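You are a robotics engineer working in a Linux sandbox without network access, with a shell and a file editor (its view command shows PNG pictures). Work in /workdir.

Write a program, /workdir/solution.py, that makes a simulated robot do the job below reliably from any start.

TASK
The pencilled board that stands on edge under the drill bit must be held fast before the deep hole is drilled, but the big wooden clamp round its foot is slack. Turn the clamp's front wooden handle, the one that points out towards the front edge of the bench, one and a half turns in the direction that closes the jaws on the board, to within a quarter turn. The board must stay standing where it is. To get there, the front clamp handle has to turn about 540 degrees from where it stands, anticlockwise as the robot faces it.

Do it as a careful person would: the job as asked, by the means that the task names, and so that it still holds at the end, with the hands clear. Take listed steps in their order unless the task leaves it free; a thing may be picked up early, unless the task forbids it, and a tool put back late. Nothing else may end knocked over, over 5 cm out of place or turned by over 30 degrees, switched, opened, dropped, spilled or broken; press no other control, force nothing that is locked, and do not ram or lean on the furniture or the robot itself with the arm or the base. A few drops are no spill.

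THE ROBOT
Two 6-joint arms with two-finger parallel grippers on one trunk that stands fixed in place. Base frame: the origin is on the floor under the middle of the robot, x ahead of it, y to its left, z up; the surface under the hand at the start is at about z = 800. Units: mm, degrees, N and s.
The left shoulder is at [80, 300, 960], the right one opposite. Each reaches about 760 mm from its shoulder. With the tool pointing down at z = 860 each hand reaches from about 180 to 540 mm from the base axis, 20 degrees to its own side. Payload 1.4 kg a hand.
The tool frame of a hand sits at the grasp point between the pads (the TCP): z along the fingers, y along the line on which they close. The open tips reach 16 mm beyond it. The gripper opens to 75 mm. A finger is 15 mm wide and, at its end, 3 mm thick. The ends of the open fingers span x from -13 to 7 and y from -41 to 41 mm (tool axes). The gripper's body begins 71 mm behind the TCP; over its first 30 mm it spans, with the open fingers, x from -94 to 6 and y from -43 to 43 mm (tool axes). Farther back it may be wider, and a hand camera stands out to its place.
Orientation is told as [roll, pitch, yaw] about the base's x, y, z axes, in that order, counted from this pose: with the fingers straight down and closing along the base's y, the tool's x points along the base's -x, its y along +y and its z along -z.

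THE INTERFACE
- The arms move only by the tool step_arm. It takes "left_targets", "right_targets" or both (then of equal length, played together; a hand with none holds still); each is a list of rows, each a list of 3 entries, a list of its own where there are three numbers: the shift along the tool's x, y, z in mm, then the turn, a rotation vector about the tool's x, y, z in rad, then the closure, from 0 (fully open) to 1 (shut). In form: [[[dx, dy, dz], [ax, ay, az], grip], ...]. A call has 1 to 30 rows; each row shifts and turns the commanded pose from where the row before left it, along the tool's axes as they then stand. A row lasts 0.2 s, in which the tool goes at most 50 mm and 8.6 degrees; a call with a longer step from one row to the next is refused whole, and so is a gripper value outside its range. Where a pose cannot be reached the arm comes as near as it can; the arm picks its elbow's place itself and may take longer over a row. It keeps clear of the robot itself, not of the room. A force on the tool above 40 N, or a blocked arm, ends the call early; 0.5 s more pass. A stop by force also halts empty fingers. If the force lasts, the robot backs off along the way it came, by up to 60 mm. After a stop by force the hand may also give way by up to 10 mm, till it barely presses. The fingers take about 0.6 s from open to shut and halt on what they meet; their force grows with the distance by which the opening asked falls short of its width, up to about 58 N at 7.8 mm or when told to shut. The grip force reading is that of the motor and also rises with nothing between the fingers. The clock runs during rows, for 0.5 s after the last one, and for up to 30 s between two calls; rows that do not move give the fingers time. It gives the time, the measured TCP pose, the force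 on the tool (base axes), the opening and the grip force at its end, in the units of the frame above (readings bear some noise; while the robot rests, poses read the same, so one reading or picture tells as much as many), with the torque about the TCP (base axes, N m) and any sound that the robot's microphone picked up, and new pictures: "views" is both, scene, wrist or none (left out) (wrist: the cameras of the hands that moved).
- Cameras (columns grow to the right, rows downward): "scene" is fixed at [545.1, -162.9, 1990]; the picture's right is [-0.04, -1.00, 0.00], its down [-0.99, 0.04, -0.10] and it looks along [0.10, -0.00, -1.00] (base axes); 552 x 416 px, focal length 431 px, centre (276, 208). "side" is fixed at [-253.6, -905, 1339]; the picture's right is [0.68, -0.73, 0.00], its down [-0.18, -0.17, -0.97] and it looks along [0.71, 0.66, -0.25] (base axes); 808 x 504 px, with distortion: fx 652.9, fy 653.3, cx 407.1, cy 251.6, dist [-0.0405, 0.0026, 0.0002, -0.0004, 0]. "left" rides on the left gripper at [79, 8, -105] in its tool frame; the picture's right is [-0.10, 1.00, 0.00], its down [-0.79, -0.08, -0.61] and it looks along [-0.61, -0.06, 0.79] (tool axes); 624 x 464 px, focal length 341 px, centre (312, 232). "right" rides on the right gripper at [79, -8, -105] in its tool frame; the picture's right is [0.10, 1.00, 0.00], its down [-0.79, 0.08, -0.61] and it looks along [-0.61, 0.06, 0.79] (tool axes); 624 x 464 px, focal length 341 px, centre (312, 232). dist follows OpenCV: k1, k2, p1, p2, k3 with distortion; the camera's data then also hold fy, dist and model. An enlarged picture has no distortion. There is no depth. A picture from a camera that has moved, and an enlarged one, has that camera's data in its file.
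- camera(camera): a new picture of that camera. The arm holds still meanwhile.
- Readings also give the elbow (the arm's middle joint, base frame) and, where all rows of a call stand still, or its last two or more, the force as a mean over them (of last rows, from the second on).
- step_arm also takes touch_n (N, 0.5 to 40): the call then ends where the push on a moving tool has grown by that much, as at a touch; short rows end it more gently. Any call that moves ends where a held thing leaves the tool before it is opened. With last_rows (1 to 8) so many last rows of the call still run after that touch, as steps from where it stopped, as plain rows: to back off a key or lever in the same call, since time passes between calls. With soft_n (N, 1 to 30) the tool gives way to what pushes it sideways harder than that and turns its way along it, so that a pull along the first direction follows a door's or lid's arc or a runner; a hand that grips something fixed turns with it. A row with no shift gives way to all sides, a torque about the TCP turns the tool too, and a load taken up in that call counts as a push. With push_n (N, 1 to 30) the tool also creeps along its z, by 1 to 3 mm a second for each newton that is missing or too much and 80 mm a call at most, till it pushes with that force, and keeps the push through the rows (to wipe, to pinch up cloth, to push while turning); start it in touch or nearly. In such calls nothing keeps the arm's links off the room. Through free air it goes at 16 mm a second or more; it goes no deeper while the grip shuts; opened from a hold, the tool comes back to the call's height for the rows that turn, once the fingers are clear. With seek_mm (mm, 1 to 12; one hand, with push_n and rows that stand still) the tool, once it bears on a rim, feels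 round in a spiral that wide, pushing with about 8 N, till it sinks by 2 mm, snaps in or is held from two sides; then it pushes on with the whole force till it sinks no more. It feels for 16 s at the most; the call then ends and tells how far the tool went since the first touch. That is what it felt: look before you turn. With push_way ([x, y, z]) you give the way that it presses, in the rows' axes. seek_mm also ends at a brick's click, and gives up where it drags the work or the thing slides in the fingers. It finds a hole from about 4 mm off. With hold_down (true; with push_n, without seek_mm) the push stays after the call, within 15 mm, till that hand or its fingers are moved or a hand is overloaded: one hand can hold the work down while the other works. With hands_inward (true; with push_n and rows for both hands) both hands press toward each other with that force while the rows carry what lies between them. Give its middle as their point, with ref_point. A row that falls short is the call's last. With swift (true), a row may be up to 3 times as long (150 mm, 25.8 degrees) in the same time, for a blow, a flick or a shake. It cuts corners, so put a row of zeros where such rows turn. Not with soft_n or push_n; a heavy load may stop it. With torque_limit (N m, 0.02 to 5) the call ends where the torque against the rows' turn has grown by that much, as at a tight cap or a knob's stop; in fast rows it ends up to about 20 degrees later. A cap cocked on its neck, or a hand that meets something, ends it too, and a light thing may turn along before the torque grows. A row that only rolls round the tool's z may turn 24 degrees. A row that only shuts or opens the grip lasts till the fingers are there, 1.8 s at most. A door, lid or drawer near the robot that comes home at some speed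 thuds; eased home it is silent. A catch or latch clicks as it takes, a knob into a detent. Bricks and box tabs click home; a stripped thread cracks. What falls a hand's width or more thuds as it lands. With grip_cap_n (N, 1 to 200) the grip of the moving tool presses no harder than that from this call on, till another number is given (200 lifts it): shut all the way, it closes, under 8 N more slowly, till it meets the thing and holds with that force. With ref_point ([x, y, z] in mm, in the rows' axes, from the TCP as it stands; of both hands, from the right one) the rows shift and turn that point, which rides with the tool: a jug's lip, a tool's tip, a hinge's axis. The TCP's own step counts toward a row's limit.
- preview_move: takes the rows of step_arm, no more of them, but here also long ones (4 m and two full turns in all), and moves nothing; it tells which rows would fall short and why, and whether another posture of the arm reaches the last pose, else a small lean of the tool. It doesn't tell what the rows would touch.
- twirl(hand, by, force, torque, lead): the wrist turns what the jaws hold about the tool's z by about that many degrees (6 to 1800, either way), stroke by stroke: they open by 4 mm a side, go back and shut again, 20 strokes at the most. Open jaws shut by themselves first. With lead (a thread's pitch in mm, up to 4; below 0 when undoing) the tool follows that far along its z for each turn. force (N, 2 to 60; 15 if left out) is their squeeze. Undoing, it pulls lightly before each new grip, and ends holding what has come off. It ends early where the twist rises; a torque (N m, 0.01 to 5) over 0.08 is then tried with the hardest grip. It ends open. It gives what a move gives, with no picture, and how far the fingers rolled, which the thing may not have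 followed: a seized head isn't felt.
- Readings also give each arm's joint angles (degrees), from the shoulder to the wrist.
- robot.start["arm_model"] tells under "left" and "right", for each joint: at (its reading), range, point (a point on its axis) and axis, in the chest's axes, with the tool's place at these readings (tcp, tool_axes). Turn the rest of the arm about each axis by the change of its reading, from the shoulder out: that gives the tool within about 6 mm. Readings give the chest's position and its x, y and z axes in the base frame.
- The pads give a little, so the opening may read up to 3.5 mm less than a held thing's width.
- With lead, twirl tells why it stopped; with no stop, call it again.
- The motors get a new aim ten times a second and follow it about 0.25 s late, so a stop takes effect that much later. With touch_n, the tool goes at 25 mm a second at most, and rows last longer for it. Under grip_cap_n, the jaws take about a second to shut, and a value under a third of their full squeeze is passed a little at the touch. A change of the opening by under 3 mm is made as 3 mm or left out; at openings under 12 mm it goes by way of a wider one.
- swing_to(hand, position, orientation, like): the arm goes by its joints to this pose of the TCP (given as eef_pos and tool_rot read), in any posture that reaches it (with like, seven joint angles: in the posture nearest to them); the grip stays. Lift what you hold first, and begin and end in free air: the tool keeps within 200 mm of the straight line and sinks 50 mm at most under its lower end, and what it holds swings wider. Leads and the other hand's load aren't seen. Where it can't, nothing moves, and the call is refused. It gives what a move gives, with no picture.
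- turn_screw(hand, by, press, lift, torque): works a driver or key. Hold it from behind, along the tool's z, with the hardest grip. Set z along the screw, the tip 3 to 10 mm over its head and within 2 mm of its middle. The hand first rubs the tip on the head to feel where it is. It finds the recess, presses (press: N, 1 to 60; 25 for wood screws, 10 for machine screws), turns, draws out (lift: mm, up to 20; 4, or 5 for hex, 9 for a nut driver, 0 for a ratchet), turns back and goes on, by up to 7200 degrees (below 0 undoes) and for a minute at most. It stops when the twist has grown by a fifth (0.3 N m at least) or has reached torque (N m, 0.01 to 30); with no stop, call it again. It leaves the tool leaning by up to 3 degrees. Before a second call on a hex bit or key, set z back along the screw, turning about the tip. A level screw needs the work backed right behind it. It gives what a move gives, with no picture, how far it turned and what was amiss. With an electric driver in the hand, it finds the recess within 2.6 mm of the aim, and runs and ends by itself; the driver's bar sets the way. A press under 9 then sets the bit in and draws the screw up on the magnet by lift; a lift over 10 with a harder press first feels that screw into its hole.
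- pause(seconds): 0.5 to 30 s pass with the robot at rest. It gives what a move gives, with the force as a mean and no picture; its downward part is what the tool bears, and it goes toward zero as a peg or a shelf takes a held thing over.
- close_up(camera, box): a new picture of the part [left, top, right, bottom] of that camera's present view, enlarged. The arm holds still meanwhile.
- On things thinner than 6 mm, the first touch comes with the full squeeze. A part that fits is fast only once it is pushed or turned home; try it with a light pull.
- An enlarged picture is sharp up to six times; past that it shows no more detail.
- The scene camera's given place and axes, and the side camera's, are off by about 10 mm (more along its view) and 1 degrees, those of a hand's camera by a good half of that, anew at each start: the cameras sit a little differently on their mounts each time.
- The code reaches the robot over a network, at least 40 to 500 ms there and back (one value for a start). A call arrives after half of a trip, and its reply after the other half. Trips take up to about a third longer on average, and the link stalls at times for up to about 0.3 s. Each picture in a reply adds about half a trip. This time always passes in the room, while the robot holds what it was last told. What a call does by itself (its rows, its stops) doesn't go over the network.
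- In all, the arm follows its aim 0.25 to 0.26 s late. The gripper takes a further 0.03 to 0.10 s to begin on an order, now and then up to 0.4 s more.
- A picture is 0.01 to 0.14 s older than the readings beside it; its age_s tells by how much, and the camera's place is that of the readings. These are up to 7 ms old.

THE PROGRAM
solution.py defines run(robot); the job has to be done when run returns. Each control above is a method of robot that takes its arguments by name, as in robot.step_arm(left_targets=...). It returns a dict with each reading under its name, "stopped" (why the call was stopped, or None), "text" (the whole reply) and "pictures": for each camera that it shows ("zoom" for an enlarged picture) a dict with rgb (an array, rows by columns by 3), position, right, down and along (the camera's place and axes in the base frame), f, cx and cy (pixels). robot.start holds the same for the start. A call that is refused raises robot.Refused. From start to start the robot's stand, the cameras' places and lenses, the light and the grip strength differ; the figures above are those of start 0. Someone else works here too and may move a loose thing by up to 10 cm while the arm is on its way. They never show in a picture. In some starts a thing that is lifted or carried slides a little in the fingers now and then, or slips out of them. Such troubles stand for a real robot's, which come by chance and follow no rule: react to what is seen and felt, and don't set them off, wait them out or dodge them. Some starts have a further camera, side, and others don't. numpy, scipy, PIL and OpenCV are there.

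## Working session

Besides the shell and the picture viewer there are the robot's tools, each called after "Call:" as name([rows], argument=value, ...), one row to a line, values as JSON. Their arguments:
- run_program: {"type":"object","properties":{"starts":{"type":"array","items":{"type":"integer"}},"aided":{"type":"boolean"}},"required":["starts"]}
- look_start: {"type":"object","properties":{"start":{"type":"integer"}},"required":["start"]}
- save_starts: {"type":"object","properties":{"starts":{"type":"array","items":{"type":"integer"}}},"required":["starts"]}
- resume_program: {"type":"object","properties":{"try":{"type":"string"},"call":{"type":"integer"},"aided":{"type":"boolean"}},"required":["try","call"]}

Start 0 reads:
t: 0.0
left_eef_pos: [397.5, 300.8, 885.6]
left_tool_rot: [-0.3, -0.2, 0.1]
left_contact_force: [0.7, 1.1, -0.7]
left_torque: [-0.01, 0.01, 0.01]
left_gripper_width: 74.9
left_finger_force: 0.0
left_joint angles: [-0.3, 26.6, 0.0, 93.3, 59.9, 89.7, -0.2]
left_elbow: [198.1, 300.9, 1196.0]
right_eef_pos: [398.8, -297.3, 884.4]
right_tool_rot: [0.4, -0.5, 0.4]
right_contact_force: [0.5, 0.9, -0.7]
right_torque: [0.04, 0.0, 0.0]
right_gripper_width: 74.9
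right_finger_force: 0.0
right_joint angles: [0.3, 26.8, 0.0, 93.3, 59.5, 89.6, -0.2]
right_elbow: [199.0, -299.1, 1196.1]
chest position: [-0.0, 0.0, 960.2]
chest axes: [[1.0, 0.0, 0.0], [0.0, 1.0, 0.0], [0.0, 0.0, 1.0]]
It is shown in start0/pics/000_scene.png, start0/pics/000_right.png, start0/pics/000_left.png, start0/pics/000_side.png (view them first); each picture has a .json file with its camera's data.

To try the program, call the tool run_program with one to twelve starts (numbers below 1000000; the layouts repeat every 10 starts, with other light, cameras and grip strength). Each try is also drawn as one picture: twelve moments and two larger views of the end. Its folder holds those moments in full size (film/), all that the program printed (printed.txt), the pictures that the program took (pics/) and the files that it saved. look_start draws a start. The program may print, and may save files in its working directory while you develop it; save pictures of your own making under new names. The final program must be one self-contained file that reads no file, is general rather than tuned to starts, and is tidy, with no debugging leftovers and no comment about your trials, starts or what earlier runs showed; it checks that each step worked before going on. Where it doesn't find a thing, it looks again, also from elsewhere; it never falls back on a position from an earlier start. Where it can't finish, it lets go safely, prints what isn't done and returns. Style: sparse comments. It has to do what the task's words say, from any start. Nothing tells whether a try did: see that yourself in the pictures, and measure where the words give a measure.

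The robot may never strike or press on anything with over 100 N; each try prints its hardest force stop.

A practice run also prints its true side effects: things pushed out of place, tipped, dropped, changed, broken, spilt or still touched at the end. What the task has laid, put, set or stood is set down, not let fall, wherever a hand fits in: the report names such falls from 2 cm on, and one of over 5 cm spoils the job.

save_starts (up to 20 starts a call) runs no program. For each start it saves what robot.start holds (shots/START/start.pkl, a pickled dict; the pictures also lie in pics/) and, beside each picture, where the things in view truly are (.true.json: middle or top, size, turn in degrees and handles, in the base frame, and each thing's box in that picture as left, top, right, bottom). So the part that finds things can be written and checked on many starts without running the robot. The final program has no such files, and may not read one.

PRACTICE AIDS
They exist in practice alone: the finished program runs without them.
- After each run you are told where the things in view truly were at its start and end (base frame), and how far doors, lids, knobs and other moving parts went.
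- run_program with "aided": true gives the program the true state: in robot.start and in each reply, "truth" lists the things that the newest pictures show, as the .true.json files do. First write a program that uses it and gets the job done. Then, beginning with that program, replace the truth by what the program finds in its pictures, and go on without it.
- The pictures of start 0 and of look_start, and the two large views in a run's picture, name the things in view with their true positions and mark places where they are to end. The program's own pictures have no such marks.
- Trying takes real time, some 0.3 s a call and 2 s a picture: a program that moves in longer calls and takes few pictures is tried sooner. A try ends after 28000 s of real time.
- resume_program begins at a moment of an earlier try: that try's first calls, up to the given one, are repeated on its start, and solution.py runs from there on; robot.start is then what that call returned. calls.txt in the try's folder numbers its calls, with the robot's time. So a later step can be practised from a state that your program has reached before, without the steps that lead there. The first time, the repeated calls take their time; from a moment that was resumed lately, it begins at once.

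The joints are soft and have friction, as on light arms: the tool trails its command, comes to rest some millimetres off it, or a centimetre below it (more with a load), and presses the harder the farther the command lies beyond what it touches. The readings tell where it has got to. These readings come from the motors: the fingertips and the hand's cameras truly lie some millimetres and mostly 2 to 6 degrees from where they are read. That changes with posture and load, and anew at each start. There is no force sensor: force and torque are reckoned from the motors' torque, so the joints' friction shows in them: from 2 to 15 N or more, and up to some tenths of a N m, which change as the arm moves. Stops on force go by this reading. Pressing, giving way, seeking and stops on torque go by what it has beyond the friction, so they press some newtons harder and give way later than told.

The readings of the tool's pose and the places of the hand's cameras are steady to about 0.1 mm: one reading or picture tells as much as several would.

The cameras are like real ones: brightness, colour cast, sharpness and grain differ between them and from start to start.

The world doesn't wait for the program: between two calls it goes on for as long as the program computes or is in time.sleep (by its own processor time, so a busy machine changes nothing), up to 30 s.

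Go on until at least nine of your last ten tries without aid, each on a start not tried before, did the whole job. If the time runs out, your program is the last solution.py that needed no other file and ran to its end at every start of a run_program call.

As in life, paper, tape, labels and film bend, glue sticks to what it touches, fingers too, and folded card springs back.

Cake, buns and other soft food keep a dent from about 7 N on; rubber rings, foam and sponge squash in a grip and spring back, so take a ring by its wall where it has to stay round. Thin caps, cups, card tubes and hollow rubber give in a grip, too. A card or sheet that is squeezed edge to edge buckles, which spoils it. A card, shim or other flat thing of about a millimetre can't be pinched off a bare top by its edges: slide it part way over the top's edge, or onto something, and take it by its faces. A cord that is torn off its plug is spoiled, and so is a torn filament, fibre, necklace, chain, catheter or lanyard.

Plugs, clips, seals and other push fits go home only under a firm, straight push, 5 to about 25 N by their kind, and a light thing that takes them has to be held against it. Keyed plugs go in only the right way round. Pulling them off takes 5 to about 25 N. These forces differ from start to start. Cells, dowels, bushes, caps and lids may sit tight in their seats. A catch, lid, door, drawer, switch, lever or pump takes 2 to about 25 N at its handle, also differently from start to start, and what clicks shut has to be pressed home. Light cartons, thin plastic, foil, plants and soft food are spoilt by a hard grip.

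```bash
cd /workdir; ls -laR . | head -60; for f in start0/pics/*.json; do echo $f; cat $f; echo; done
```

```text
.:
total 16
drwxr-xr-x  4 agent agent 4096 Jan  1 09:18 .
drwxr-xr-x 22 root  root  4096 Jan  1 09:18 ..
drwxr-xr-x  2 agent agent 4096 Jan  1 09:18 pics
drwxr-xr-x  3 agent agent 4096 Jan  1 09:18 start0

./pics:
total 8
drwxr-xr-x 2 agent agent 4096 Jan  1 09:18 .
drwxr-xr-x 4 agent agent 4096 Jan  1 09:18 ..

./start0:
total 12
drwxr-xr-x 3 agent agent 4096 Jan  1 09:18 .
drwxr-xr-x 4 agent agent 4096 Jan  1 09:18 ..
drwxr-xr-x 2 agent agent 4096 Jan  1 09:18 pics

./start0/pics:
total 1516
drwxr-xr-x 2 agent agent   4096 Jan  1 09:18 .
drwxr-xr-x 3 agent agent   4096 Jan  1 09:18 ..
-rw-r--r-- 1 agent agent    195 Jan  1  1970 000_left.json
-rw-r--r-- 1 agent agent 280332 Jan  1  1970 000_left.png
-rw-r--r-- 1 agent agent    194 Jan  1  1970 000_right.json
-rw-r--r-- 1 agent agent 368023 Jan  1  1970 000_right.png
-rw-r--r-- 1 agent agent    197 Jan  1  1970 000_scene.json
-rw-r--r-- 1 agent agent 309513 Jan  1  1970 000_scene.png
-rw-r--r-- 1 agent agent    275 Jan  1  1970 000_side.json
-rw-r--r-- 1 agent agent 563887 Jan  1  1970 000_side.png
start0/pics/000_left.json
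{"position": [317.7, 308.4, 990.0], "right": [0.096, 0.9954, -0.0046], "down": [0.7854, -0.073, 0.6147], "along": [0.6115, -0.0625, -0.7888], "f": 340.7, "cx": 312.0, "cy": 232.0, "age_s": 0.029}
start0/pics/000_right.json
{"position": [318.9, -306.0, 988.4], "right": [-0.105, 0.9944, 0.0067], "down": [0.7822, 0.0784, 0.6181], "along": [0.6141, 0.0701, -0.7861], "f": 340.7, "cx": 312.0, "cy": 232.0, "age_s": 0.05}
start0/pics/000_scene.json
{"position": [545.1, -162.9, 1990.0], "right": [-0.0441, -0.999, 0.0], "down": [-0.9943, 0.0439, -0.0971], "along": [0.0971, -0.0043, -0.9953], "f": 430.9, "cx": 276.0, "cy": 208.0, "age_s": 0.116}
start0/pics/000_side.json
{"position": [-253.6, -905.0, 1339.0], "right": [0.6812, -0.7321, 0.0], "down": [-0.1811, -0.1685, -0.9689], "along": [0.7093, 0.66, -0.2474], "f": 652.9, "cx": 407.1, "cy": 251.6, "fy": 653.3, "dist": [-0.0405, 0.0026, 0.0002, -0.0004, 0], "model": "radial", "age_s": 0.063}
```

View /workdir/start0/pics/000_scene.png

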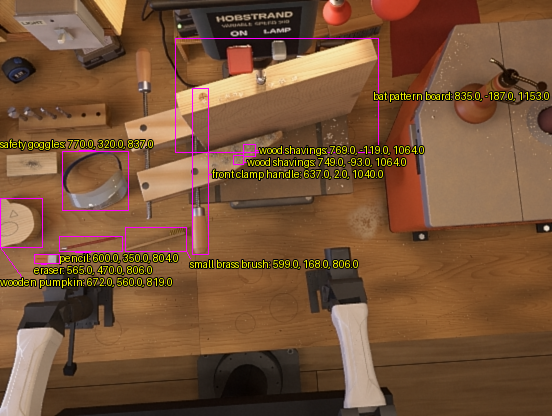

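View /workdir/start0/pics/000_side.png

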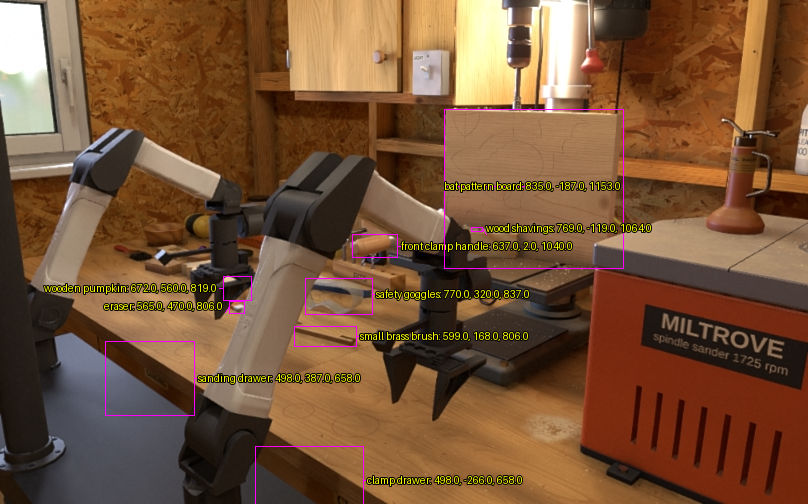

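View /workdir/start0/pics/000_left.png

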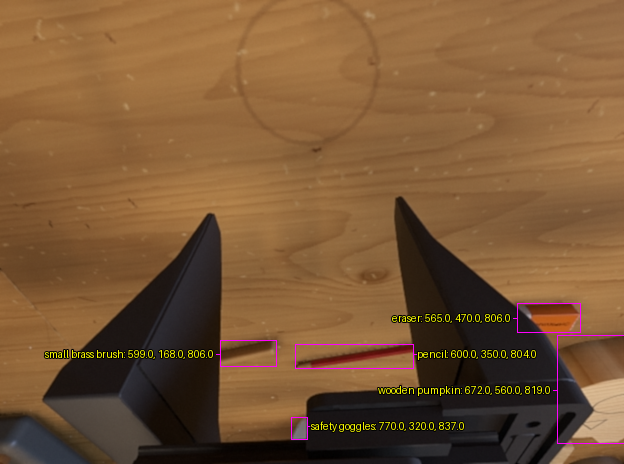

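View /workdir/start0/pics/000_right.png

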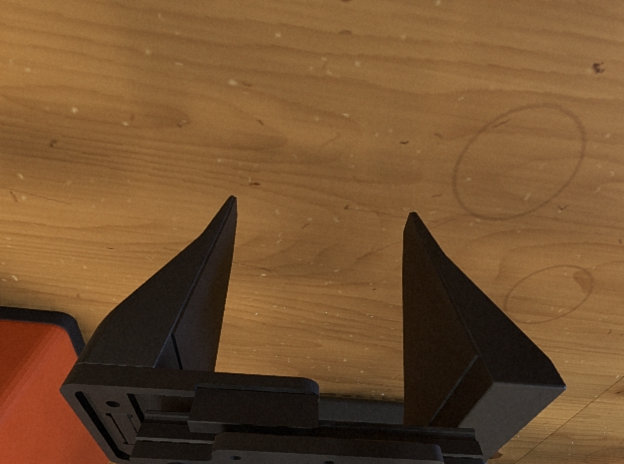

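Call:
save_starts(starts=[0,1,2,3,4,5,6,7,8,9,10,11,12,13,14,15,16,17,18,19])

```text
shots/0: start.pkl, pics/000_scene.true.json, pics/000_right.true.json, pics/000_left.true.json, pics/000_side.true.json
shots/1: start.pkl, pics/000_scene.true.json, pics/000_right.true.json, pics/000_left.true.json, pics/000_side.true.json
shots/2: start.pkl, pics/000_scene.true.json, pics/000_right.true.json, pics/000_left.true.json, pics/000_side.true.json
shots/3: start.pkl, pics/000_scene.true.json, pics/000_right.true.json, pics/000_left.true.json, pics/000_side.true.json
shots/4: start.pkl, pics/000_scene.true.json, pics/000_right.true.json, pics/000_left.true.json, pics/000_side.true.json
shots/5: start.pkl, pics/000_scene.true.json, pics/000_right.true.json, pics/000_left.true.json, pics/000_side.true.json
shots/6: start.pkl, pics/000_scene.true.json, pics/000_right.true.json, pics/000_left.true.json, pics/000_side.true.json
shots/7: start.pkl, pics/000_scene.true.json, pics/000_right.true.json, pics/000_left.true.json, pics/000_side.true.json
shots/8: start.pkl, pics/000_scene.true.json, pics/000_right.true.json, pics/000_left.true.json, pics/000_side.true.json
shots/9: start.pkl, pics/000_scene.true.json, pics/000_right.true.json, pics/000_left.true.json, pics/000_side.true.json
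shots/10: start.pkl, pics/000_scene.true.json, pics/000_right.true.json, pics/000_left.true.json, pics/000_side.true.json
shots/11: start.pkl, pics/000_scene.true.json, pics/000_right.true.json, pics/000_left.true.json, pics/000_side.true.json
shots/12: start.pkl, pics/000_scene.true.json, pics/000_right.true.json, pics/000_left.true.json, pics/000_side.true.json
shots/13: start.pkl, pics/000_scene.true.json, pics/000_right.true.json, pics/000_left.true.json, pics/000_side.true.json
shots/14: start.pkl, pics/000_scene.true.json, pics/000_right.true.json, pics/000_left.true.json, pics/000_side.true.json
shots/15: start.pkl, pics/000_scene.true.json, pics/000_right.true.json, pics/000_left.true.json, pics/000_side.true.json
shots/16: start.pkl, pics/000_scene.true.json, pics/000_right.true.json, pics/000_left.true.json, pics/000_side.true.json
shots/17: start.pkl, pics/000_scene.true.json, pics/000_right.true.json, pics/000_left.true.json, pics/000_side.true.json
shots/18: start.pkl, pics/000_scene.true.json, pics/000_right.true.json, pics/000_left.true.json, pics/000_side.true.json
shots/19: start.pkl, pics/000_scene.true.json, pics/000_right.true.json, pics/000_left.true.json, pics/000_side.true.json
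```

```bash
cd /workdir; ls -R shots | head -40; nproc; free -g; python3 -c "import sys,cv2,scipy,numpy;print(sys.version,cv2.__version__,scipy.__version__,numpy.__version__)"; pip list 2>/dev/null
```

```text
shots:
0
1
10
11
12
13
14
15
16
17
18
19
2
3
4
5
6
7
8
9

shots/0:
pics
start.pkl

shots/0/pics:
000_left.json
000_left.png
000_left.true.json
000_right.json
000_right.png
000_right.true.json
000_scene.json
000_scene.png
000_scene.true.json
000_side.json
000_side.png
000_side.true.json

2
               total        used        free      shared  buff/cache   available
Mem:               3           0           3           0           0           3
Swap:              0           0           0
3.13.15 (main, Aug  5 2026, 12:25:43) [GCC 15.3.0] 4.12.0 1.16.1 2.3.5
```

```bash
cd /workdir; cat shots/0/pics/000_scene.true.json; echo; python3 -c "
import pickle,pprint
s=pickle.load(open('shots/0/start.pkl','rb'))
for k,v in s.items():
    if k=='pictures':
        for c,p in v.items(): print(c,{a:(b if a!='rgb' else b.shape) for a,b in p.items()})
    else: print(k,':',v)
"
```

```text
{"time_s": 0.0, "things": [{"name": "front clamp handle", "centre": [637.0, 2.0, 1040.0], "handles": [[592.0, 2.0, 1040.0]], "moves": "turns", "axis": [1.0, 0.0, 0.0], "pivot": [652.0, 2.0, 1040.0], "now": 540.0, "shut_open": [-288.0, 3600.0], "box": [192, 88, 208, 254]}, {"name": "bat pattern board", "centre": [835.0, -187.0, 1153.0], "size": [344.0, 40.0, 286.0], "yaw": -77.0, "tilt": 0, "foot_top_z": [1010.0, 1296.0], "box": [175, 38, 378, 152]}, {"name": "pencil", "centre": [600.0, 350.0, 804.0], "size": [172.0, 8.0, 8.0], "yaw": -82.0, "tilt": 0, "foot_top_z": [800.0, 808.0], "box": [59, 236, 122, 251]}, {"name": "clamp drawer", "centre": [498.0, -266.0, 658.0], "handles": [[274.0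, -266.0, 675.0]], "moves": "slides", "axis": [-1.0, 0.0, 0.0], "now": 0.0, "shut_open": [0.0, 360.0]}, {"name": "eraser", "centre": [565.0, 470.0, 806.0], "size": [62.0, 22.0, 12.0], "yaw": -95.0, "tilt": 0, "foot_top_z": [800.0, 812.0], "box": [34, 254, 59, 263]}, {"name": "small brass brush", "centre": [599.0, 168.0, 806.0], "size": [170.0, 13.0, 22.0], "yaw": -78.0, "tilt": 90, "foot_top_z": [800.0, 813.0], "box": [125, 227, 186, 251]}, {"name": "sanding drawer", "centre": [498.0, 387.0, 658.0], "handles": [[274.0, 387.0, 675.0]], "moves": "slides", "axis": [-1.0, 0.0, 0.0], "now": 0.0, "shut_open": [0.0, 360.0]}, {"name": "safety goggles", "centre": [770.0, 320.0, 837.0], "size": [164.0, 159.0, 76.0], "yaw": -70.0, "tilt": 1, "foot_top_z": [799.0, 876.0], "box": [62, 151, 128, 210]}, {"name": "wooden pumpkin", "centre": [672.0, 560.0, 819.0], "size": [147.0, 131.0, 38.0], "yaw": -80.0, "tilt": 0, "foot_top_z": [800.0, 838.0], "box": [0, 198, 42, 247]}, {"name": "wood shavings", "centre": [749.0, -93.0, 1064.0], "size": [19.0, 17.0, 4.0], "yaw": -86.0, "tilt": 0, "foot_top_z": [1062.0, 1066.0], "box": [233, 155, 243, 164]}, {"name": "wood shavings", "centre": [769.0, -119.0, 1064.0], "size": [21.0, 23.0, 5.0], "yaw": -72.0, "tilt": 0, "foot_top_z": [1062.0, 1067.0], "box": [243, 144, 255, 156]}]}
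stopped : None
text : t: 0.0
left_eef_pos: [397.5, 300.8, 885.6]
left_tool_rot: [-0.3, -0.2, 0.1]
left_contact_force: [0.7, 1.1, -0.7]
left_torque: [-0.01, 0.01, 0.01]
left_gripper_width: 74.9
left_finger_force: 0.0
left_joint angles: [-0.3, 26.6, 0.0, 93.3, 59.9, 89.7, -0.2]
left_elbow: [198.1, 300.9, 1196.0]
right_eef_pos: [398.8, -297.3, 884.4]
right_tool_rot: [0.4, -0.5, 0.4]
right_contact_force: [0.5, 0.9, -0.7]
right_torque: [0.04, 0.0, 0.0]
right_gripper_width: 74.9
right_finger_force: 0.0
right_joint angles: [0.3, 26.8, 0.0, 93.3, 59.5, 89.6, -0.2]
right_elbow: [199.0, -299.1, 1196.1]
chest position: [-0.0, 0.0, 960.2]
chest axes: [[1.0, 0.0, 0.0], [0.0, 1.0, 0.0], [0.0, 0.0, 1.0]]
t : 0.0
left_eef_pos : [397.5, 300.8, 885.6]
left_tool_rot : [-0.3, -0.2, 0.1]
left_contact_force : [0.7, 1.1, -0.7]
left_torque : [-0.01, 0.01, 0.01]
left_gripper_width : 74.9
left_finger_force : 0.0
left_joint angles : [-0.3, 26.6, 0.0, 93.3, 59.9, 89.7, -0.2]
left_elbow : [198.1, 300.9, 1196.0]
right_eef_pos : [398.8, -297.3, 884.4]
right_tool_rot : [0.4, -0.5, 0.4]
right_contact_force : [0.5, 0.9, -0.7]
right_torque : [0.04, 0.0, 0.0]
right_gripper_width : 74.9
right_finger_force : 0.0
right_joint angles : [0.3, 26.8, 0.0, 93.3, 59.5, 89.6, -0.2]
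right_elbow : [199.0, -299.1, 1196.1]
chest position : [-0.0, 0.0, 960.2]
chest axes : [[1.0, 0.0, 0.0], [0.0, 1.0, 0.0], [0.0, 0.0, 1.0]]
scene {'position': array([ 545.1, -162.9, 1990. ]), 'right': array([-0.0441, -0.999 ,  0.    ]), 'down': array([-0.9943,  0.0439, -0.0971]), 'along': array([ 0.0971, -0.0043, -0.9953]), 'f': 430.9, 'cx': 276.0, 'cy': 208.0, 'age_s': 0.116, 'rgb': (416, 552, 3)}
right {'position': array([ 318.9, -306. ,  988.4]), 'right': array([-0.105 ,  0.9944,  0.0067]), 'down': array([0.7822, 0.0784, 0.6181]), 'along': array([ 0.6141,  0.0701, -0.7861]), 'f': 340.7, 'cx': 312.0, 'cy': 232.0, 'age_s': 0.05, 'rgb': (464, 624, 3)}
left {'position': array([317.7, 308.4, 990. ]), 'right': array([ 0.096 ,  0.9954, -0.0046]), 'down': array([ 0.7854, -0.073 ,  0.6147]), 'along': array([ 0.6115, -0.0625, -0.7888]), 'f': 340.7, 'cx': 312.0, 'cy': 232.0, 'age_s': 0.029, 'rgb': (464, 624, 3)}
side {'position': array([-253.6, -905. , 1339. ]), 'right': array([ 0.6812, -0.7321,  0.    ]), 'down': array([-0.1811, -0.1685, -0.9689]), 'along': array([ 0.7093,  0.66  , -0.2474]), 'f': 652.9, 'cx': 407.1, 'cy': 251.6, 'fy': 653.3, 'dist': array([-0.0405,  0.0026,  0.0002, -0.0004,  0.    ]), 'model': 'radial', 'age_s': 0.063, 'rgb': (504, 808, 3)}
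arm_model : {'left': {'at': [-0.29, 26.62, 0.0, 93.27, 59.88, 89.67, -0.19], 'range': [[-148.0, 173.0], [-88.0, 118.0], [0.0, 0.0], [2.0, 175.0], [-88.0, 88.0], [2.0, 178.0], [-118.0, 118.0]], 'point': [[60.0, 300.0, -40.9], [80.0, 300.1, 0.0], [80.0, 300.1, 0.0], [198.3, 300.7, 236.0], [440.6, 301.9, 166.0], [480.4, 302.1, 92.1], [441.1, 301.7, 56.7]], 'axis': [[0.0, 0.0, -1.0], [-0.005, 1.0, 0.0], [0.0, 0.0, 0.0], [-0.005, 1.0, 0.0], [-0.005, 1.0, 0.0], [1.0, 0.005, 0.0041], [-0.0042, 0.0057, 1.0]], 'slides': [False, False, False, False, False, False, False], 'tcp': [397.6, 300.9, -74.5], 'tool_axes': [[-1.0, -0.0017, -0.0042], [-0.0017, 1.0, -0.0057], [0.0042, -0.0057, -1.0]]}, 'right': {'at': [0.27, 26.77, 0.0, 93.25, 59.52, 89.63, -0.16], 'range': [[-148.0, 173.0], [-88.0, 118.0], [0.0, 0.0], [2.0, 175.0], [-88.0, 88.0], [2.0, 178.0], [-118.0, 118.0]], 'point': [[60.0, -300.0, -40.9], [80.0, -299.9, 0.0], [80.0, -299.9, 0.0], [198.9, -299.3, 235.7], [441.0, -298.2, 165.1], [481.1, -298.0, 91.4], [441.9, -298.0, 55.8]], 'axis': [[0.0, 0.0, 1.0], [-0.0047, 1.0, 0.0], [0.0, 0.0, 0.0], [-0.0047, 1.0, 0.0], [-0.0047, 1.0, 0.0], [-1.0, -0.0047, -0.0081], [0.0081, 0.0065, -0.9999]], 'slides': [False, False, False, False, False, False, False], 'tcp': [399.0, -297.4, -75.6], 'tool_axes': [[-0.9999, -0.0076, -0.0081], [-0.0076, 1.0, 0.0065], [0.0081, 0.0065, -0.9999]]}}
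```

```bash
cd /workdir; python3 -c "
import pickle,json,numpy as np,cv2
ims=[]
for i in range(20):
    s=pickle.load(open(f'shots/{i}/start.pkl','rb'))
    t=json.load(open(f'shots/{i}/pics/000_scene.true.json'))
    L=t if isinstance(t,list) else t.get('things',t)
    p=s['pictures']['scene']
    print(i,list(s['pictures']),p['rgb'].shape,p['position'],p['f'],[o for o in L if 'clamp handle' in str(o)])
    ims.append(cv2.resize(p['rgb'],(552,416)))
for k in range(0,12,6):
    M=np.vstack([np.hstack(ims[k+j*3:k+j*3+3]) for j in range(2)])
    cv2.imwrite(f'pics/m{k}.png',M[...,::-1])
"
```

```text
0 ['scene', 'right', 'left', 'side'] (416, 552, 3) [ 545.1 -162.9 1990. ] 430.9 [{'name': 'front clamp handle', 'centre': [637.0, 2.0, 1040.0], 'handles': [[592.0, 2.0, 1040.0]], 'moves': 'turns', 'axis': [1.0, 0.0, 0.0], 'pivot': [652.0, 2.0, 1040.0], 'now': 540.0, 'shut_open': [-288.0, 3600.0], 'box': [192, 88, 208, 254]}]
1 ['scene', 'right', 'left', 'side'] (416, 552, 3) [ 371.1 -218.7 1955.1] 490.5 [{'name': 'front clamp handle', 'centre': [687.0, -48.0, 1040.0], 'handles': [[642.0, -48.0, 1040.0]], 'moves': 'turns', 'axis': [1.0, 0.0, 0.0], 'pivot': [702.0, -48.0, 1040.0], 'now': 540.0, 'shut_open': [-288.0, 3600.0], 'box': [224, 151, 274, 267]}]
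2 ['scene', 'right', 'left', 'side'] (416, 552, 3) [ 495.1  -14.2 1998.9] 365.6 [{'name': 'front clamp handle', 'centre': [587.0, 2.0, 1040.0], 'handles': [[542.0, 2.0, 1040.0]], 'moves': 'turns', 'axis': [1.0, 0.0, 0.0], 'pivot': [602.0, 2.0, 1040.0], 'now': 540.0, 'shut_open': [-288.0, 3600.0], 'box': [187, 172, 274, 286]}]
3 ['scene', 'right', 'left', 'side'] (416, 552, 3) [ 410.8 -300.  1936.5] 497.9 [{'name': 'front clamp handle', 'centre': [637.0, 2.0, 1040.0], 'handles': [[592.0, 2.0, 1040.0]], 'moves': 'turns', 'axis': [1.0, 0.0, 0.0], 'pivot': [652.0, 2.0, 1040.0], 'now': 540.0, 'shut_open': [-288.0, 3600.0], 'box': [182, 156, 268, 262]}]
4 ['scene', 'right', 'left', 'side'] (416, 552, 3) [ 549.2 -270.9 1986.7] 462.3 [{'name': 'front clamp handle', 'centre': [687.0, -48.0, 1040.0], 'handles': [[642.0, -48.0, 1040.0]], 'moves': 'turns', 'axis': [1.0, 0.0, 0.0], 'pivot': [702.0, -48.0, 1040.0], 'now': 540.0, 'shut_open': [-288.0, 3600.0], 'box': [190, 155, 272, 255]}]
5 ['scene', 'right', 'left', 'side'] (416, 552, 3) [ 200.5  -18.6 1924.1] 474.2 [{'name': 'front clamp handle', 'centre': [587.0, 2.0, 1040.0], 'handles': [[542.0, 2.0, 1040.0]], 'moves': 'turns', 'axis': [1.0, 0.0, 0.0], 'pivot': [602.0, 2.0, 1040.0], 'now': 540.0, 'shut_open': [-288.0, 3600.0], 'box': [229, 118, 248, 278]}]
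6 ['scene', 'right', 'left', 'side'] (416, 552, 3) [ 257.  -110.2 1924.8] 499.9 [{'name': 'front clamp handle', 'centre': [637.0, 2.0, 1040.0], 'handles': [[592.0, 2.0, 1040.0]], 'moves': 'turns', 'axis': [1.0, 0.0, 0.0], 'pivot': [652.0, 2.0, 1040.0], 'now': 540.0, 'shut_open': [-288.0, 3600.0], 'box': [222, 94, 254, 257]}]
7 ['scene', 'right', 'left', 'side'] (416, 552, 3) [ 666.4 -374.1 1963. ] 526.8 [{'name': 'front clamp handle', 'centre': [687.0, -48.0, 1040.0], 'handles': [[642.0, -48.0, 1040.0]], 'moves': 'turns', 'axis': [1.0, 0.0, 0.0], 'pivot': [702.0, -48.0, 1040.0], 'now': 540.0, 'shut_open': [-288.0, 3600.0], 'box': [211, 157, 339, 189]}]
8 ['scene', 'right', 'left', 'side'] (416, 552, 3) [ 282.3   74.1 1951.1] 397.2 [{'name': 'front clamp handle', 'centre': [587.0, 2.0, 1040.0], 'handles': [[542.0, 2.0, 1040.0]], 'moves': 'turns', 'axis': [1.0, 0.0, 0.0], 'pivot': [602.0, 2.0, 1040.0], 'now': 540.0, 'shut_open': [-288.0, 3600.0], 'box': [208, 154, 270, 284]}]
9 ['scene', 'right', 'left', 'side'] (416, 552, 3) [ 584.3 -348.5 1944.1] 490.6 [{'name': 'front clamp handle', 'centre': [637.0, 2.0, 1040.0], 'handles': [[592.0, 2.0, 1040.0]], 'moves': 'turns', 'axis': [1.0, 0.0, 0.0], 'pivot': [652.0, 2.0, 1040.0], 'now': 540.0, 'shut_open': [-288.0, 3600.0], 'box': [195, 166, 312, 213]}]
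10 ['scene', 'right', 'left', 'side'] (416, 552, 3) [ 516.7 -233.  1973.3] 514.2 [{'name': 'front clamp handle', 'centre': [637.0, 2.0, 1040.0], 'handles': [[592.0, 2.0, 1040.0]], 'moves': 'turns', 'axis': [1.0, 0.0, 0.0], 'pivot': [652.0, 2.0, 1040.0], 'now': 540.0, 'shut_open': [-288.0, 3600.0], 'box': [175, 126, 259, 242]}]
11 ['scene', 'right', 'left', 'side'] (416, 552, 3) [ 487.1 -337.5 1956.1] 464.2 [{'name': 'front clamp handle', 'centre': [687.0, -48.0, 1040.0], 'handles': [[642.0, -48.0, 1040.0]], 'moves': 'turns', 'axis': [1.0, 0.0, 0.0], 'pivot': [702.0, -48.0, 1040.0], 'now': 540.0, 'shut_open': [-288.0, 3600.0], 'box': [197, 165, 281, 259]}]
12 ['scene', 'right', 'left', 'side'] (416, 552, 3) [ 267.6  -29.6 1951. ] 454.0 [{'name': 'front clamp handle', 'centre': [587.0, 2.0, 1040.0], 'handles': [[542.0, 2.0, 1040.0]], 'moves': 'turns', 'axis': [1.0, 0.0, 0.0], 'pivot': [602.0, 2.0, 1040.0], 'now': 540.0, 'shut_open': [-288.0, 3600.0], 'box': [242, 117, 265, 274]}]
13 ['scene', 'right', 'left', 'side'] (416, 552, 3) [ 305.4  -45.  1937.5] 469.8 [{'name': 'front clamp handle', 'centre': [637.0, 2.0, 1040.0], 'handles': [[592.0, 2.0, 1040.0]], 'moves': 'turns', 'axis': [1.0, 0.0, 0.0], 'pivot': [652.0, 2.0, 1040.0], 'now': 540.0, 'shut_open': [-288.0, 3600.0], 'box': [237, 114, 254, 271]}]
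14 ['scene', 'right', 'left', 'side'] (416, 552, 3) [ 354.2   43.5 1960.9] 430.6 [{'name': 'front clamp handle', 'centre': [687.0, -48.0, 1040.0], 'handles': [[642.0, -48.0, 1040.0]], 'moves': 'turns', 'axis': [1.0, 0.0, 0.0], 'pivot': [702.0, -48.0, 1040.0], 'now': 540.0, 'shut_open': [-288.0, 3600.0], 'box': [165, 174, 253, 297]}]
15 ['scene', 'right', 'left', 'side'] (416, 552, 3) [ 323.1  128.2 1954.9] 356.1 [{'name': 'front clamp handle', 'centre': [587.0, 2.0, 1040.0], 'handles': [[542.0, 2.0, 1040.0]], 'moves': 'turns', 'axis': [1.0, 0.0, 0.0], 'pivot': [602.0, 2.0, 1040.0], 'now': 540.0, 'shut_open': [-288.0, 3600.0], 'box': [168, 168, 259, 263]}]
16 ['scene', 'right', 'left', 'side'] (416, 552, 3) [ 473.7 -341.6 1935.1] 474.3 [{'name': 'front clamp handle', 'centre': [637.0, 2.0, 1040.0], 'handles': [[592.0, 2.0, 1040.0]], 'moves': 'turns', 'axis': [1.0, 0.0, 0.0], 'pivot': [652.0, 2.0, 1040.0], 'now': 540.0, 'shut_open': [-288.0, 3600.0], 'box': [184, 179, 283, 258]}]
17 ['scene', 'right', 'left', 'side'] (416, 552, 3) [ 560.9 -303.  1979.5] 466.7 [{'name': 'front clamp handle', 'centre': [687.0, -48.0, 1040.0], 'handles': [[642.0, -48.0, 1040.0]], 'moves': 'turns', 'axis': [1.0, 0.0, 0.0], 'pivot': [702.0, -48.0, 1040.0], 'now': 540.0, 'shut_open': [-288.0, 3600.0], 'box': [194, 157, 285, 246]}]
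18 ['scene', 'right', 'left', 'side'] (416, 552, 3) [ 430.6   48.2 1988.5] 386.7 [{'name': 'front clamp handle', 'centre': [587.0, 2.0, 1040.0], 'handles': [[542.0, 2.0, 1040.0]], 'moves': 'turns', 'axis': [1.0, 0.0, 0.0], 'pivot': [602.0, 2.0, 1040.0], 'now': 540.0, 'shut_open': [-288.0, 3600.0], 'box': [203, 158, 281, 284]}]
19 ['scene', 'right', 'left', 'side'] (416, 552, 3) [ 339.9 -225.5 1935.7] 514.6 [{'name': 'front clamp handle', 'centre': [637.0, 2.0, 1040.0], 'handles': [[592.0, 2.0, 1040.0]], 'moves': 'turns', 'axis': [1.0, 0.0, 0.0], 'pivot': [652.0, 2.0, 1040.0], 'now': 540.0, 'shut_open': [-288.0, 3600.0], 'box': [202, 142, 266, 264]}]
```

View /workdir/pics/m0.png

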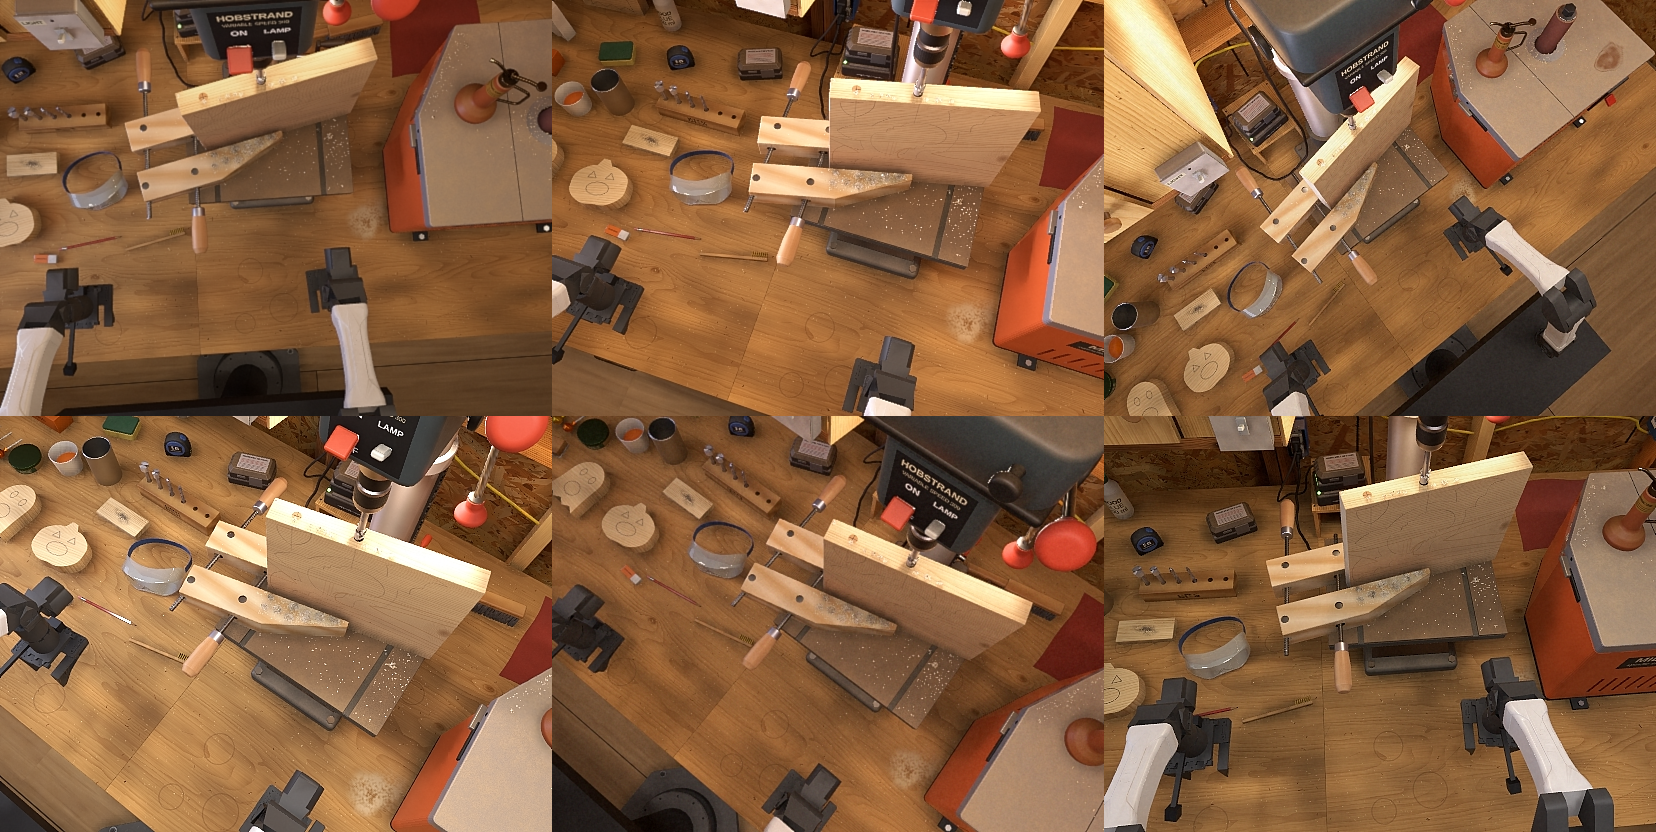

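View /workdir/pics/m6.png

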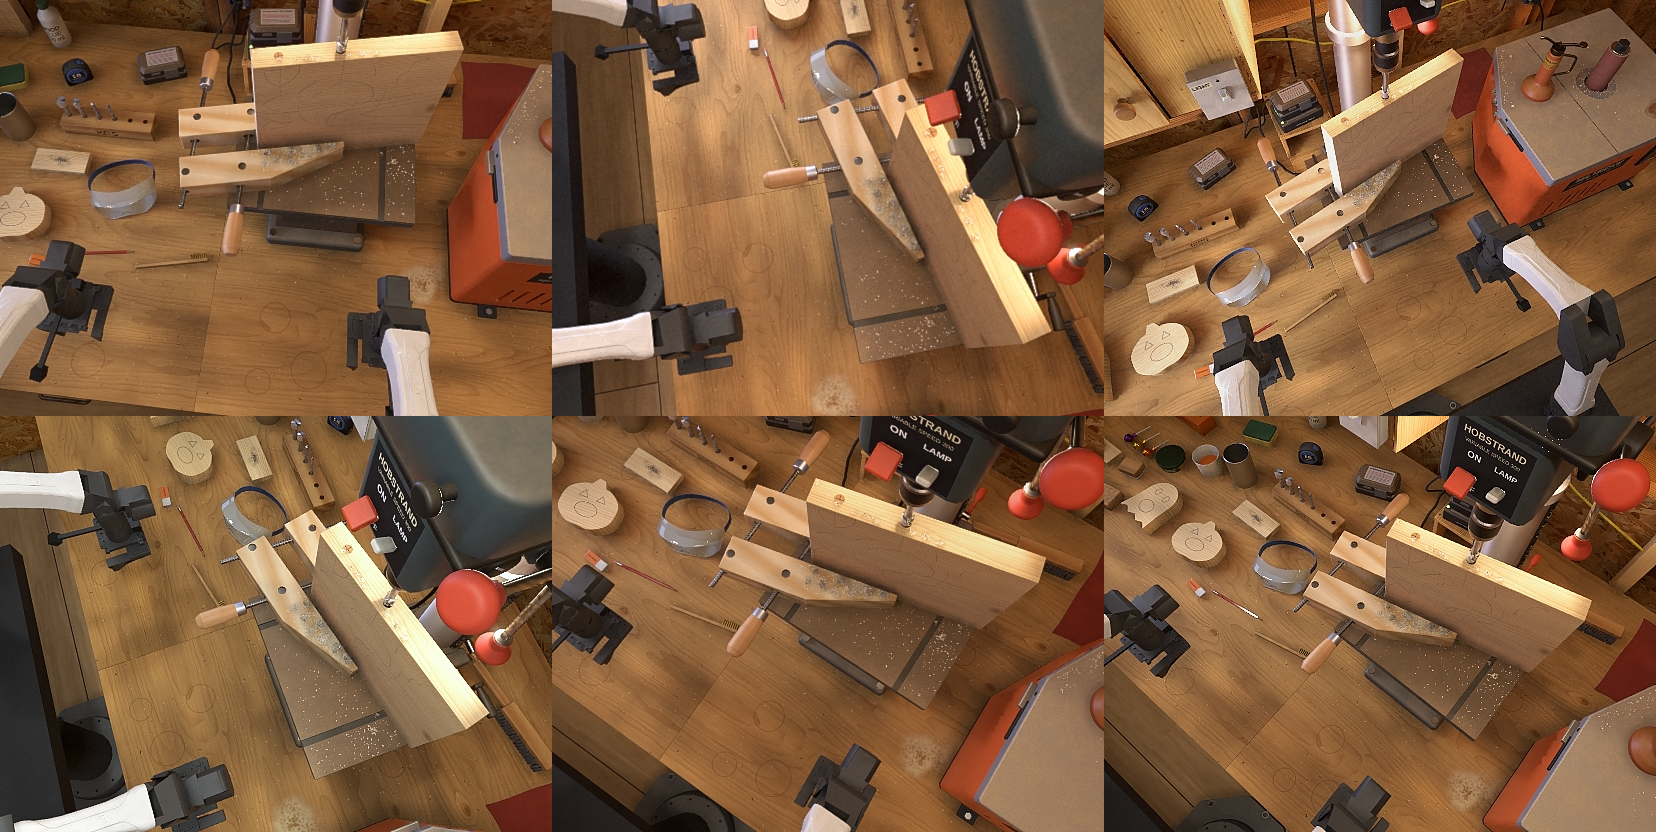

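```bash
cd /workdir; python3 -c "
import pickle,json,numpy as np,cv2
ims=[]
for i in range(20):
    s=pickle.load(open(f'shots/{i}/start.pkl','rb'))
    p=s['pictures']['side']
    print(i,p['rgb'].shape,p['position'],p['f'],s['left_eef_pos'],s['right_eef_pos'],s['chest position'],s['pictures']['left']['f'],s['pictures']['left']['rgb'].shape, {k:v for k,v in s['pictures']['scene'].items() if k in ('dist','cx','cy')})
    ims.append(cv2.resize(p['rgb'],(606,378)))
M=np.vstack([np.hstack(ims[j*3:j*3+3]) for j in range(3)])
cv2.imwrite(f'pics/s0.png',M[...,::-1])
for i in range(10):
    t=json.load(open(f'shots/{i}/pics/000_scene.true.json'))
    print(i,[(o['name'][:8],o['centre'],o.get('yaw')) for o in t['things'] if o['name'][:3] in ('bat','pen','sma','saf')])
"
```

```text
0 (504, 808, 3) [-253.6 -905.  1339. ] 652.9 [397.5, 300.8, 885.6] [398.8, -297.3, 884.4] [-0.0, 0.0, 960.2] 340.7 (464, 624, 3) {'cx': 276.0, 'cy': 208.0}
1 (504, 808, 3) [   21.5 -1081.2  1489.3] 652.9 [397.9, 300.3, 885.0] [395.2, -297.6, 883.9] [0.1, -0.0, 960.0] 340.7 (464, 624, 3) {'cx': 276.0, 'cy': 208.0}
2 (504, 808, 3) [ 392.4 -870.7 1390.7] 652.9 [397.1, 300.0, 885.1] [397.7, -300.3, 884.6] [-0.1, 0.0, 959.9] 340.7 (464, 624, 3) {'cx': 276.0, 'cy': 208.0}
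3 (504, 808, 3) [-272.6 -898.6 1288. ] 652.9 [399.3, 300.8, 886.2] [395.4, -300.1, 885.2] [-0.1, -0.1, 960.0] 340.7 (464, 624, 3) {'cx': 276.0, 'cy': 208.0}
4 (504, 808, 3) [ 639.8 -944.8 1351.4] 652.9 [395.0, 299.2, 887.7] [399.5, -300.6, 884.6] [0.1, 0.1, 960.0] 340.7 (464, 624, 3) {'cx': 276.0, 'cy': 208.0}
5 (504, 808, 3) [  140.3 -1125.9  1541.9] 652.9 [397.3, 297.8, 886.4] [398.0, -300.0, 885.3] [0.1, -0.1, 959.9] 340.7 (464, 624, 3) {'cx': 276.0, 'cy': 208.0}
6 (504, 808, 3) [ 310.7  773.1 1398.4] 506.6 [397.1, 302.4, 885.3] [396.9, -297.4, 884.7] [0.1, -0.0, 960.2] 340.7 (464, 624, 3) {'cx': 276.0, 'cy': 208.0}
7 (504, 808, 3) [  177.8 -1195.7  1388.8] 652.9 [397.2, 301.1, 885.5] [393.6, -299.6, 885.0] [-0.1, -0.1, 960.2] 340.7 (464, 624, 3) {'cx': 276.0, 'cy': 208.0}
8 (504, 808, 3) [ 688.1 -900.8 1322. ] 652.9 [397.9, 301.0, 886.5] [398.0, -299.7, 885.4] [0.2, -0.1, 959.9] 340.7 (464, 624, 3) {'cx': 276.0, 'cy': 208.0}
9 (504, 808, 3) [ 229.2 -802.1 1374.1] 550.3 [398.8, 302.5, 885.2] [393.8, -299.2, 884.2] [0.0, 0.1, 960.1] 340.7 (464, 624, 3) {'cx': 276.0, 'cy': 208.0}
10 (504, 808, 3) [ 565.2 -880.6 1409.1] 652.9 [398.1, 299.4, 885.8] [399.0, -298.6, 884.6] [0.1, -0.1, 960.0] 340.7 (464, 624, 3) {'cx': 276.0, 'cy': 208.0}
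11 (504, 808, 3) [-351.8 -789.7 1312.7] 652.9 [398.1, 299.8, 885.7] [396.3, -301.8, 884.2] [0.2, 0.1, 960.1] 340.7 (464, 624, 3) {'cx': 276.0, 'cy': 208.0}
12 (504, 808, 3) [ 651.4 -864.1 1444.2] 652.9 [397.4, 299.8, 885.1] [397.7, -300.4, 884.4] [0.0, -0.0, 960.1] 340.7 (464, 624, 3) {'cx': 276.0, 'cy': 208.0}
13 (504, 808, 3) [  221.2 -1180.3  1415.2] 652.9 [399.2, 302.2, 885.2] [394.8, -299.8, 884.4] [0.0, -0.1, 959.9] 340.7 (464, 624, 3) {'cx': 276.0, 'cy': 208.0}
14 (504, 808, 3) [  75.5  998.7 1509.7] 652.9 [395.0, 300.7, 887.7] [399.7, -300.5, 884.8] [-0.1, -0.0, 960.1] 340.7 (464, 624, 3) {'cx': 276.0, 'cy': 208.0}
15 (504, 808, 3) [ 398.4 -911.7 1233.4] 652.9 [397.7, 300.2, 885.3] [397.5, -300.5, 884.7] [0.0, -0.1, 960.1] 340.7 (464, 624, 3) {'cx': 276.0, 'cy': 208.0}
16 (504, 808, 3) [ 315.5 -816.7 1433.3] 543.4 [397.2, 300.4, 885.5] [397.0, -300.8, 884.9] [-0.1, 0.1, 960.1] 340.7 (464, 624, 3) {'cx': 276.0, 'cy': 208.0}
17 (504, 808, 3) [ 442.4 -872.1 1466.4] 652.9 [397.1, 300.5, 885.7] [393.9, -299.7, 884.9] [0.2, 0.1, 960.1] 340.7 (464, 624, 3) {'cx': 276.0, 'cy': 208.0}
18 (504, 808, 3) [ 403.4 -846.  1458.1] 652.9 [398.7, 299.5, 887.3] [397.9, -300.0, 885.6] [-0.1, -0.0, 960.0] 340.7 (464, 624, 3) {'cx': 276.0, 'cy': 208.0}
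19 (504, 808, 3) [ 473.3 -895.6 1330.7] 652.9 [398.7, 299.0, 885.2] [394.0, -297.5, 884.3] [-0.2, -0.0, 959.9] 340.7 (464, 624, 3) {'cx': 276.0, 'cy': 208.0}
0 [('bat patt', [835.0, -187.0, 1153.0], -77.0), ('pencil', [600.0, 350.0, 804.0], -82.0), ('small br', [599.0, 168.0, 806.0], -78.0), ('safety g', [770.0, 320.0, 837.0], -70.0)]
1 [('bat patt', [885.0, -237.0, 1153.0], -77.0), ('pencil', [650.0, 300.0, 804.0], -82.0), ('small br', [649.0, 118.0, 806.0], -78.0), ('safety g', [820.0, 270.0, 837.0], -70.0)]
2 [('bat patt', [785.0, -187.0, 1153.0], -77.0), ('pencil', [550.0, 350.0, 804.0], -82.0), ('small br', [549.0, 168.0, 806.0], -78.0), ('safety g', [720.0, 320.0, 837.0], -70.0)]
3 [('bat patt', [835.0, -187.0, 1153.0], -77.0), ('pencil', [600.0, 350.0, 804.0], -82.0), ('small br', [599.0, 168.0, 806.0], -78.0), ('safety g', [770.0, 320.0, 837.0], -70.0)]
4 [('bat patt', [885.0, -237.0, 1153.0], -77.0), ('pencil', [650.0, 300.0, 804.0], -82.0), ('small br', [649.0, 118.0, 806.0], -78.0), ('safety g', [820.0, 270.0, 837.0], -70.0)]
5 [('bat patt', [785.0, -187.0, 1153.0], -77.0), ('pencil', [550.0, 350.0, 804.0], -82.0), ('small br', [549.0, 168.0, 806.0], -78.0), ('safety g', [720.0, 320.0, 837.0], -70.0)]
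6 [('bat patt', [835.0, -187.0, 1153.0], -77.0), ('pencil', [600.0, 350.0, 804.0], -82.0), ('small br', [599.0, 168.0, 806.0], -78.0), ('safety g', [770.0, 320.0, 837.0], -70.0)]
7 [('bat patt', [885.0, -237.0, 1153.0], -77.0), ('pencil', [650.0, 300.0, 804.0], -82.0), ('small br', [649.0, 118.0, 806.0], -78.0), ('safety g', [820.0, 270.0, 837.0], -70.0)]
8 [('bat patt', [785.0, -187.0, 1153.0], -77.0), ('pencil', [550.0, 350.0, 804.0], -82.0), ('small br', [549.0, 168.0, 806.0], -78.0), ('safety g', [720.0, 320.0, 837.0], -70.0)]
9 [('bat patt', [835.0, -187.0, 1153.0], -77.0), ('pencil', [600.0, 350.0, 804.0], -82.0), ('small br', [599.0, 168.0, 806.0], -78.0), ('safety g', [770.0, 320.0, 837.0], -70.0)]
```

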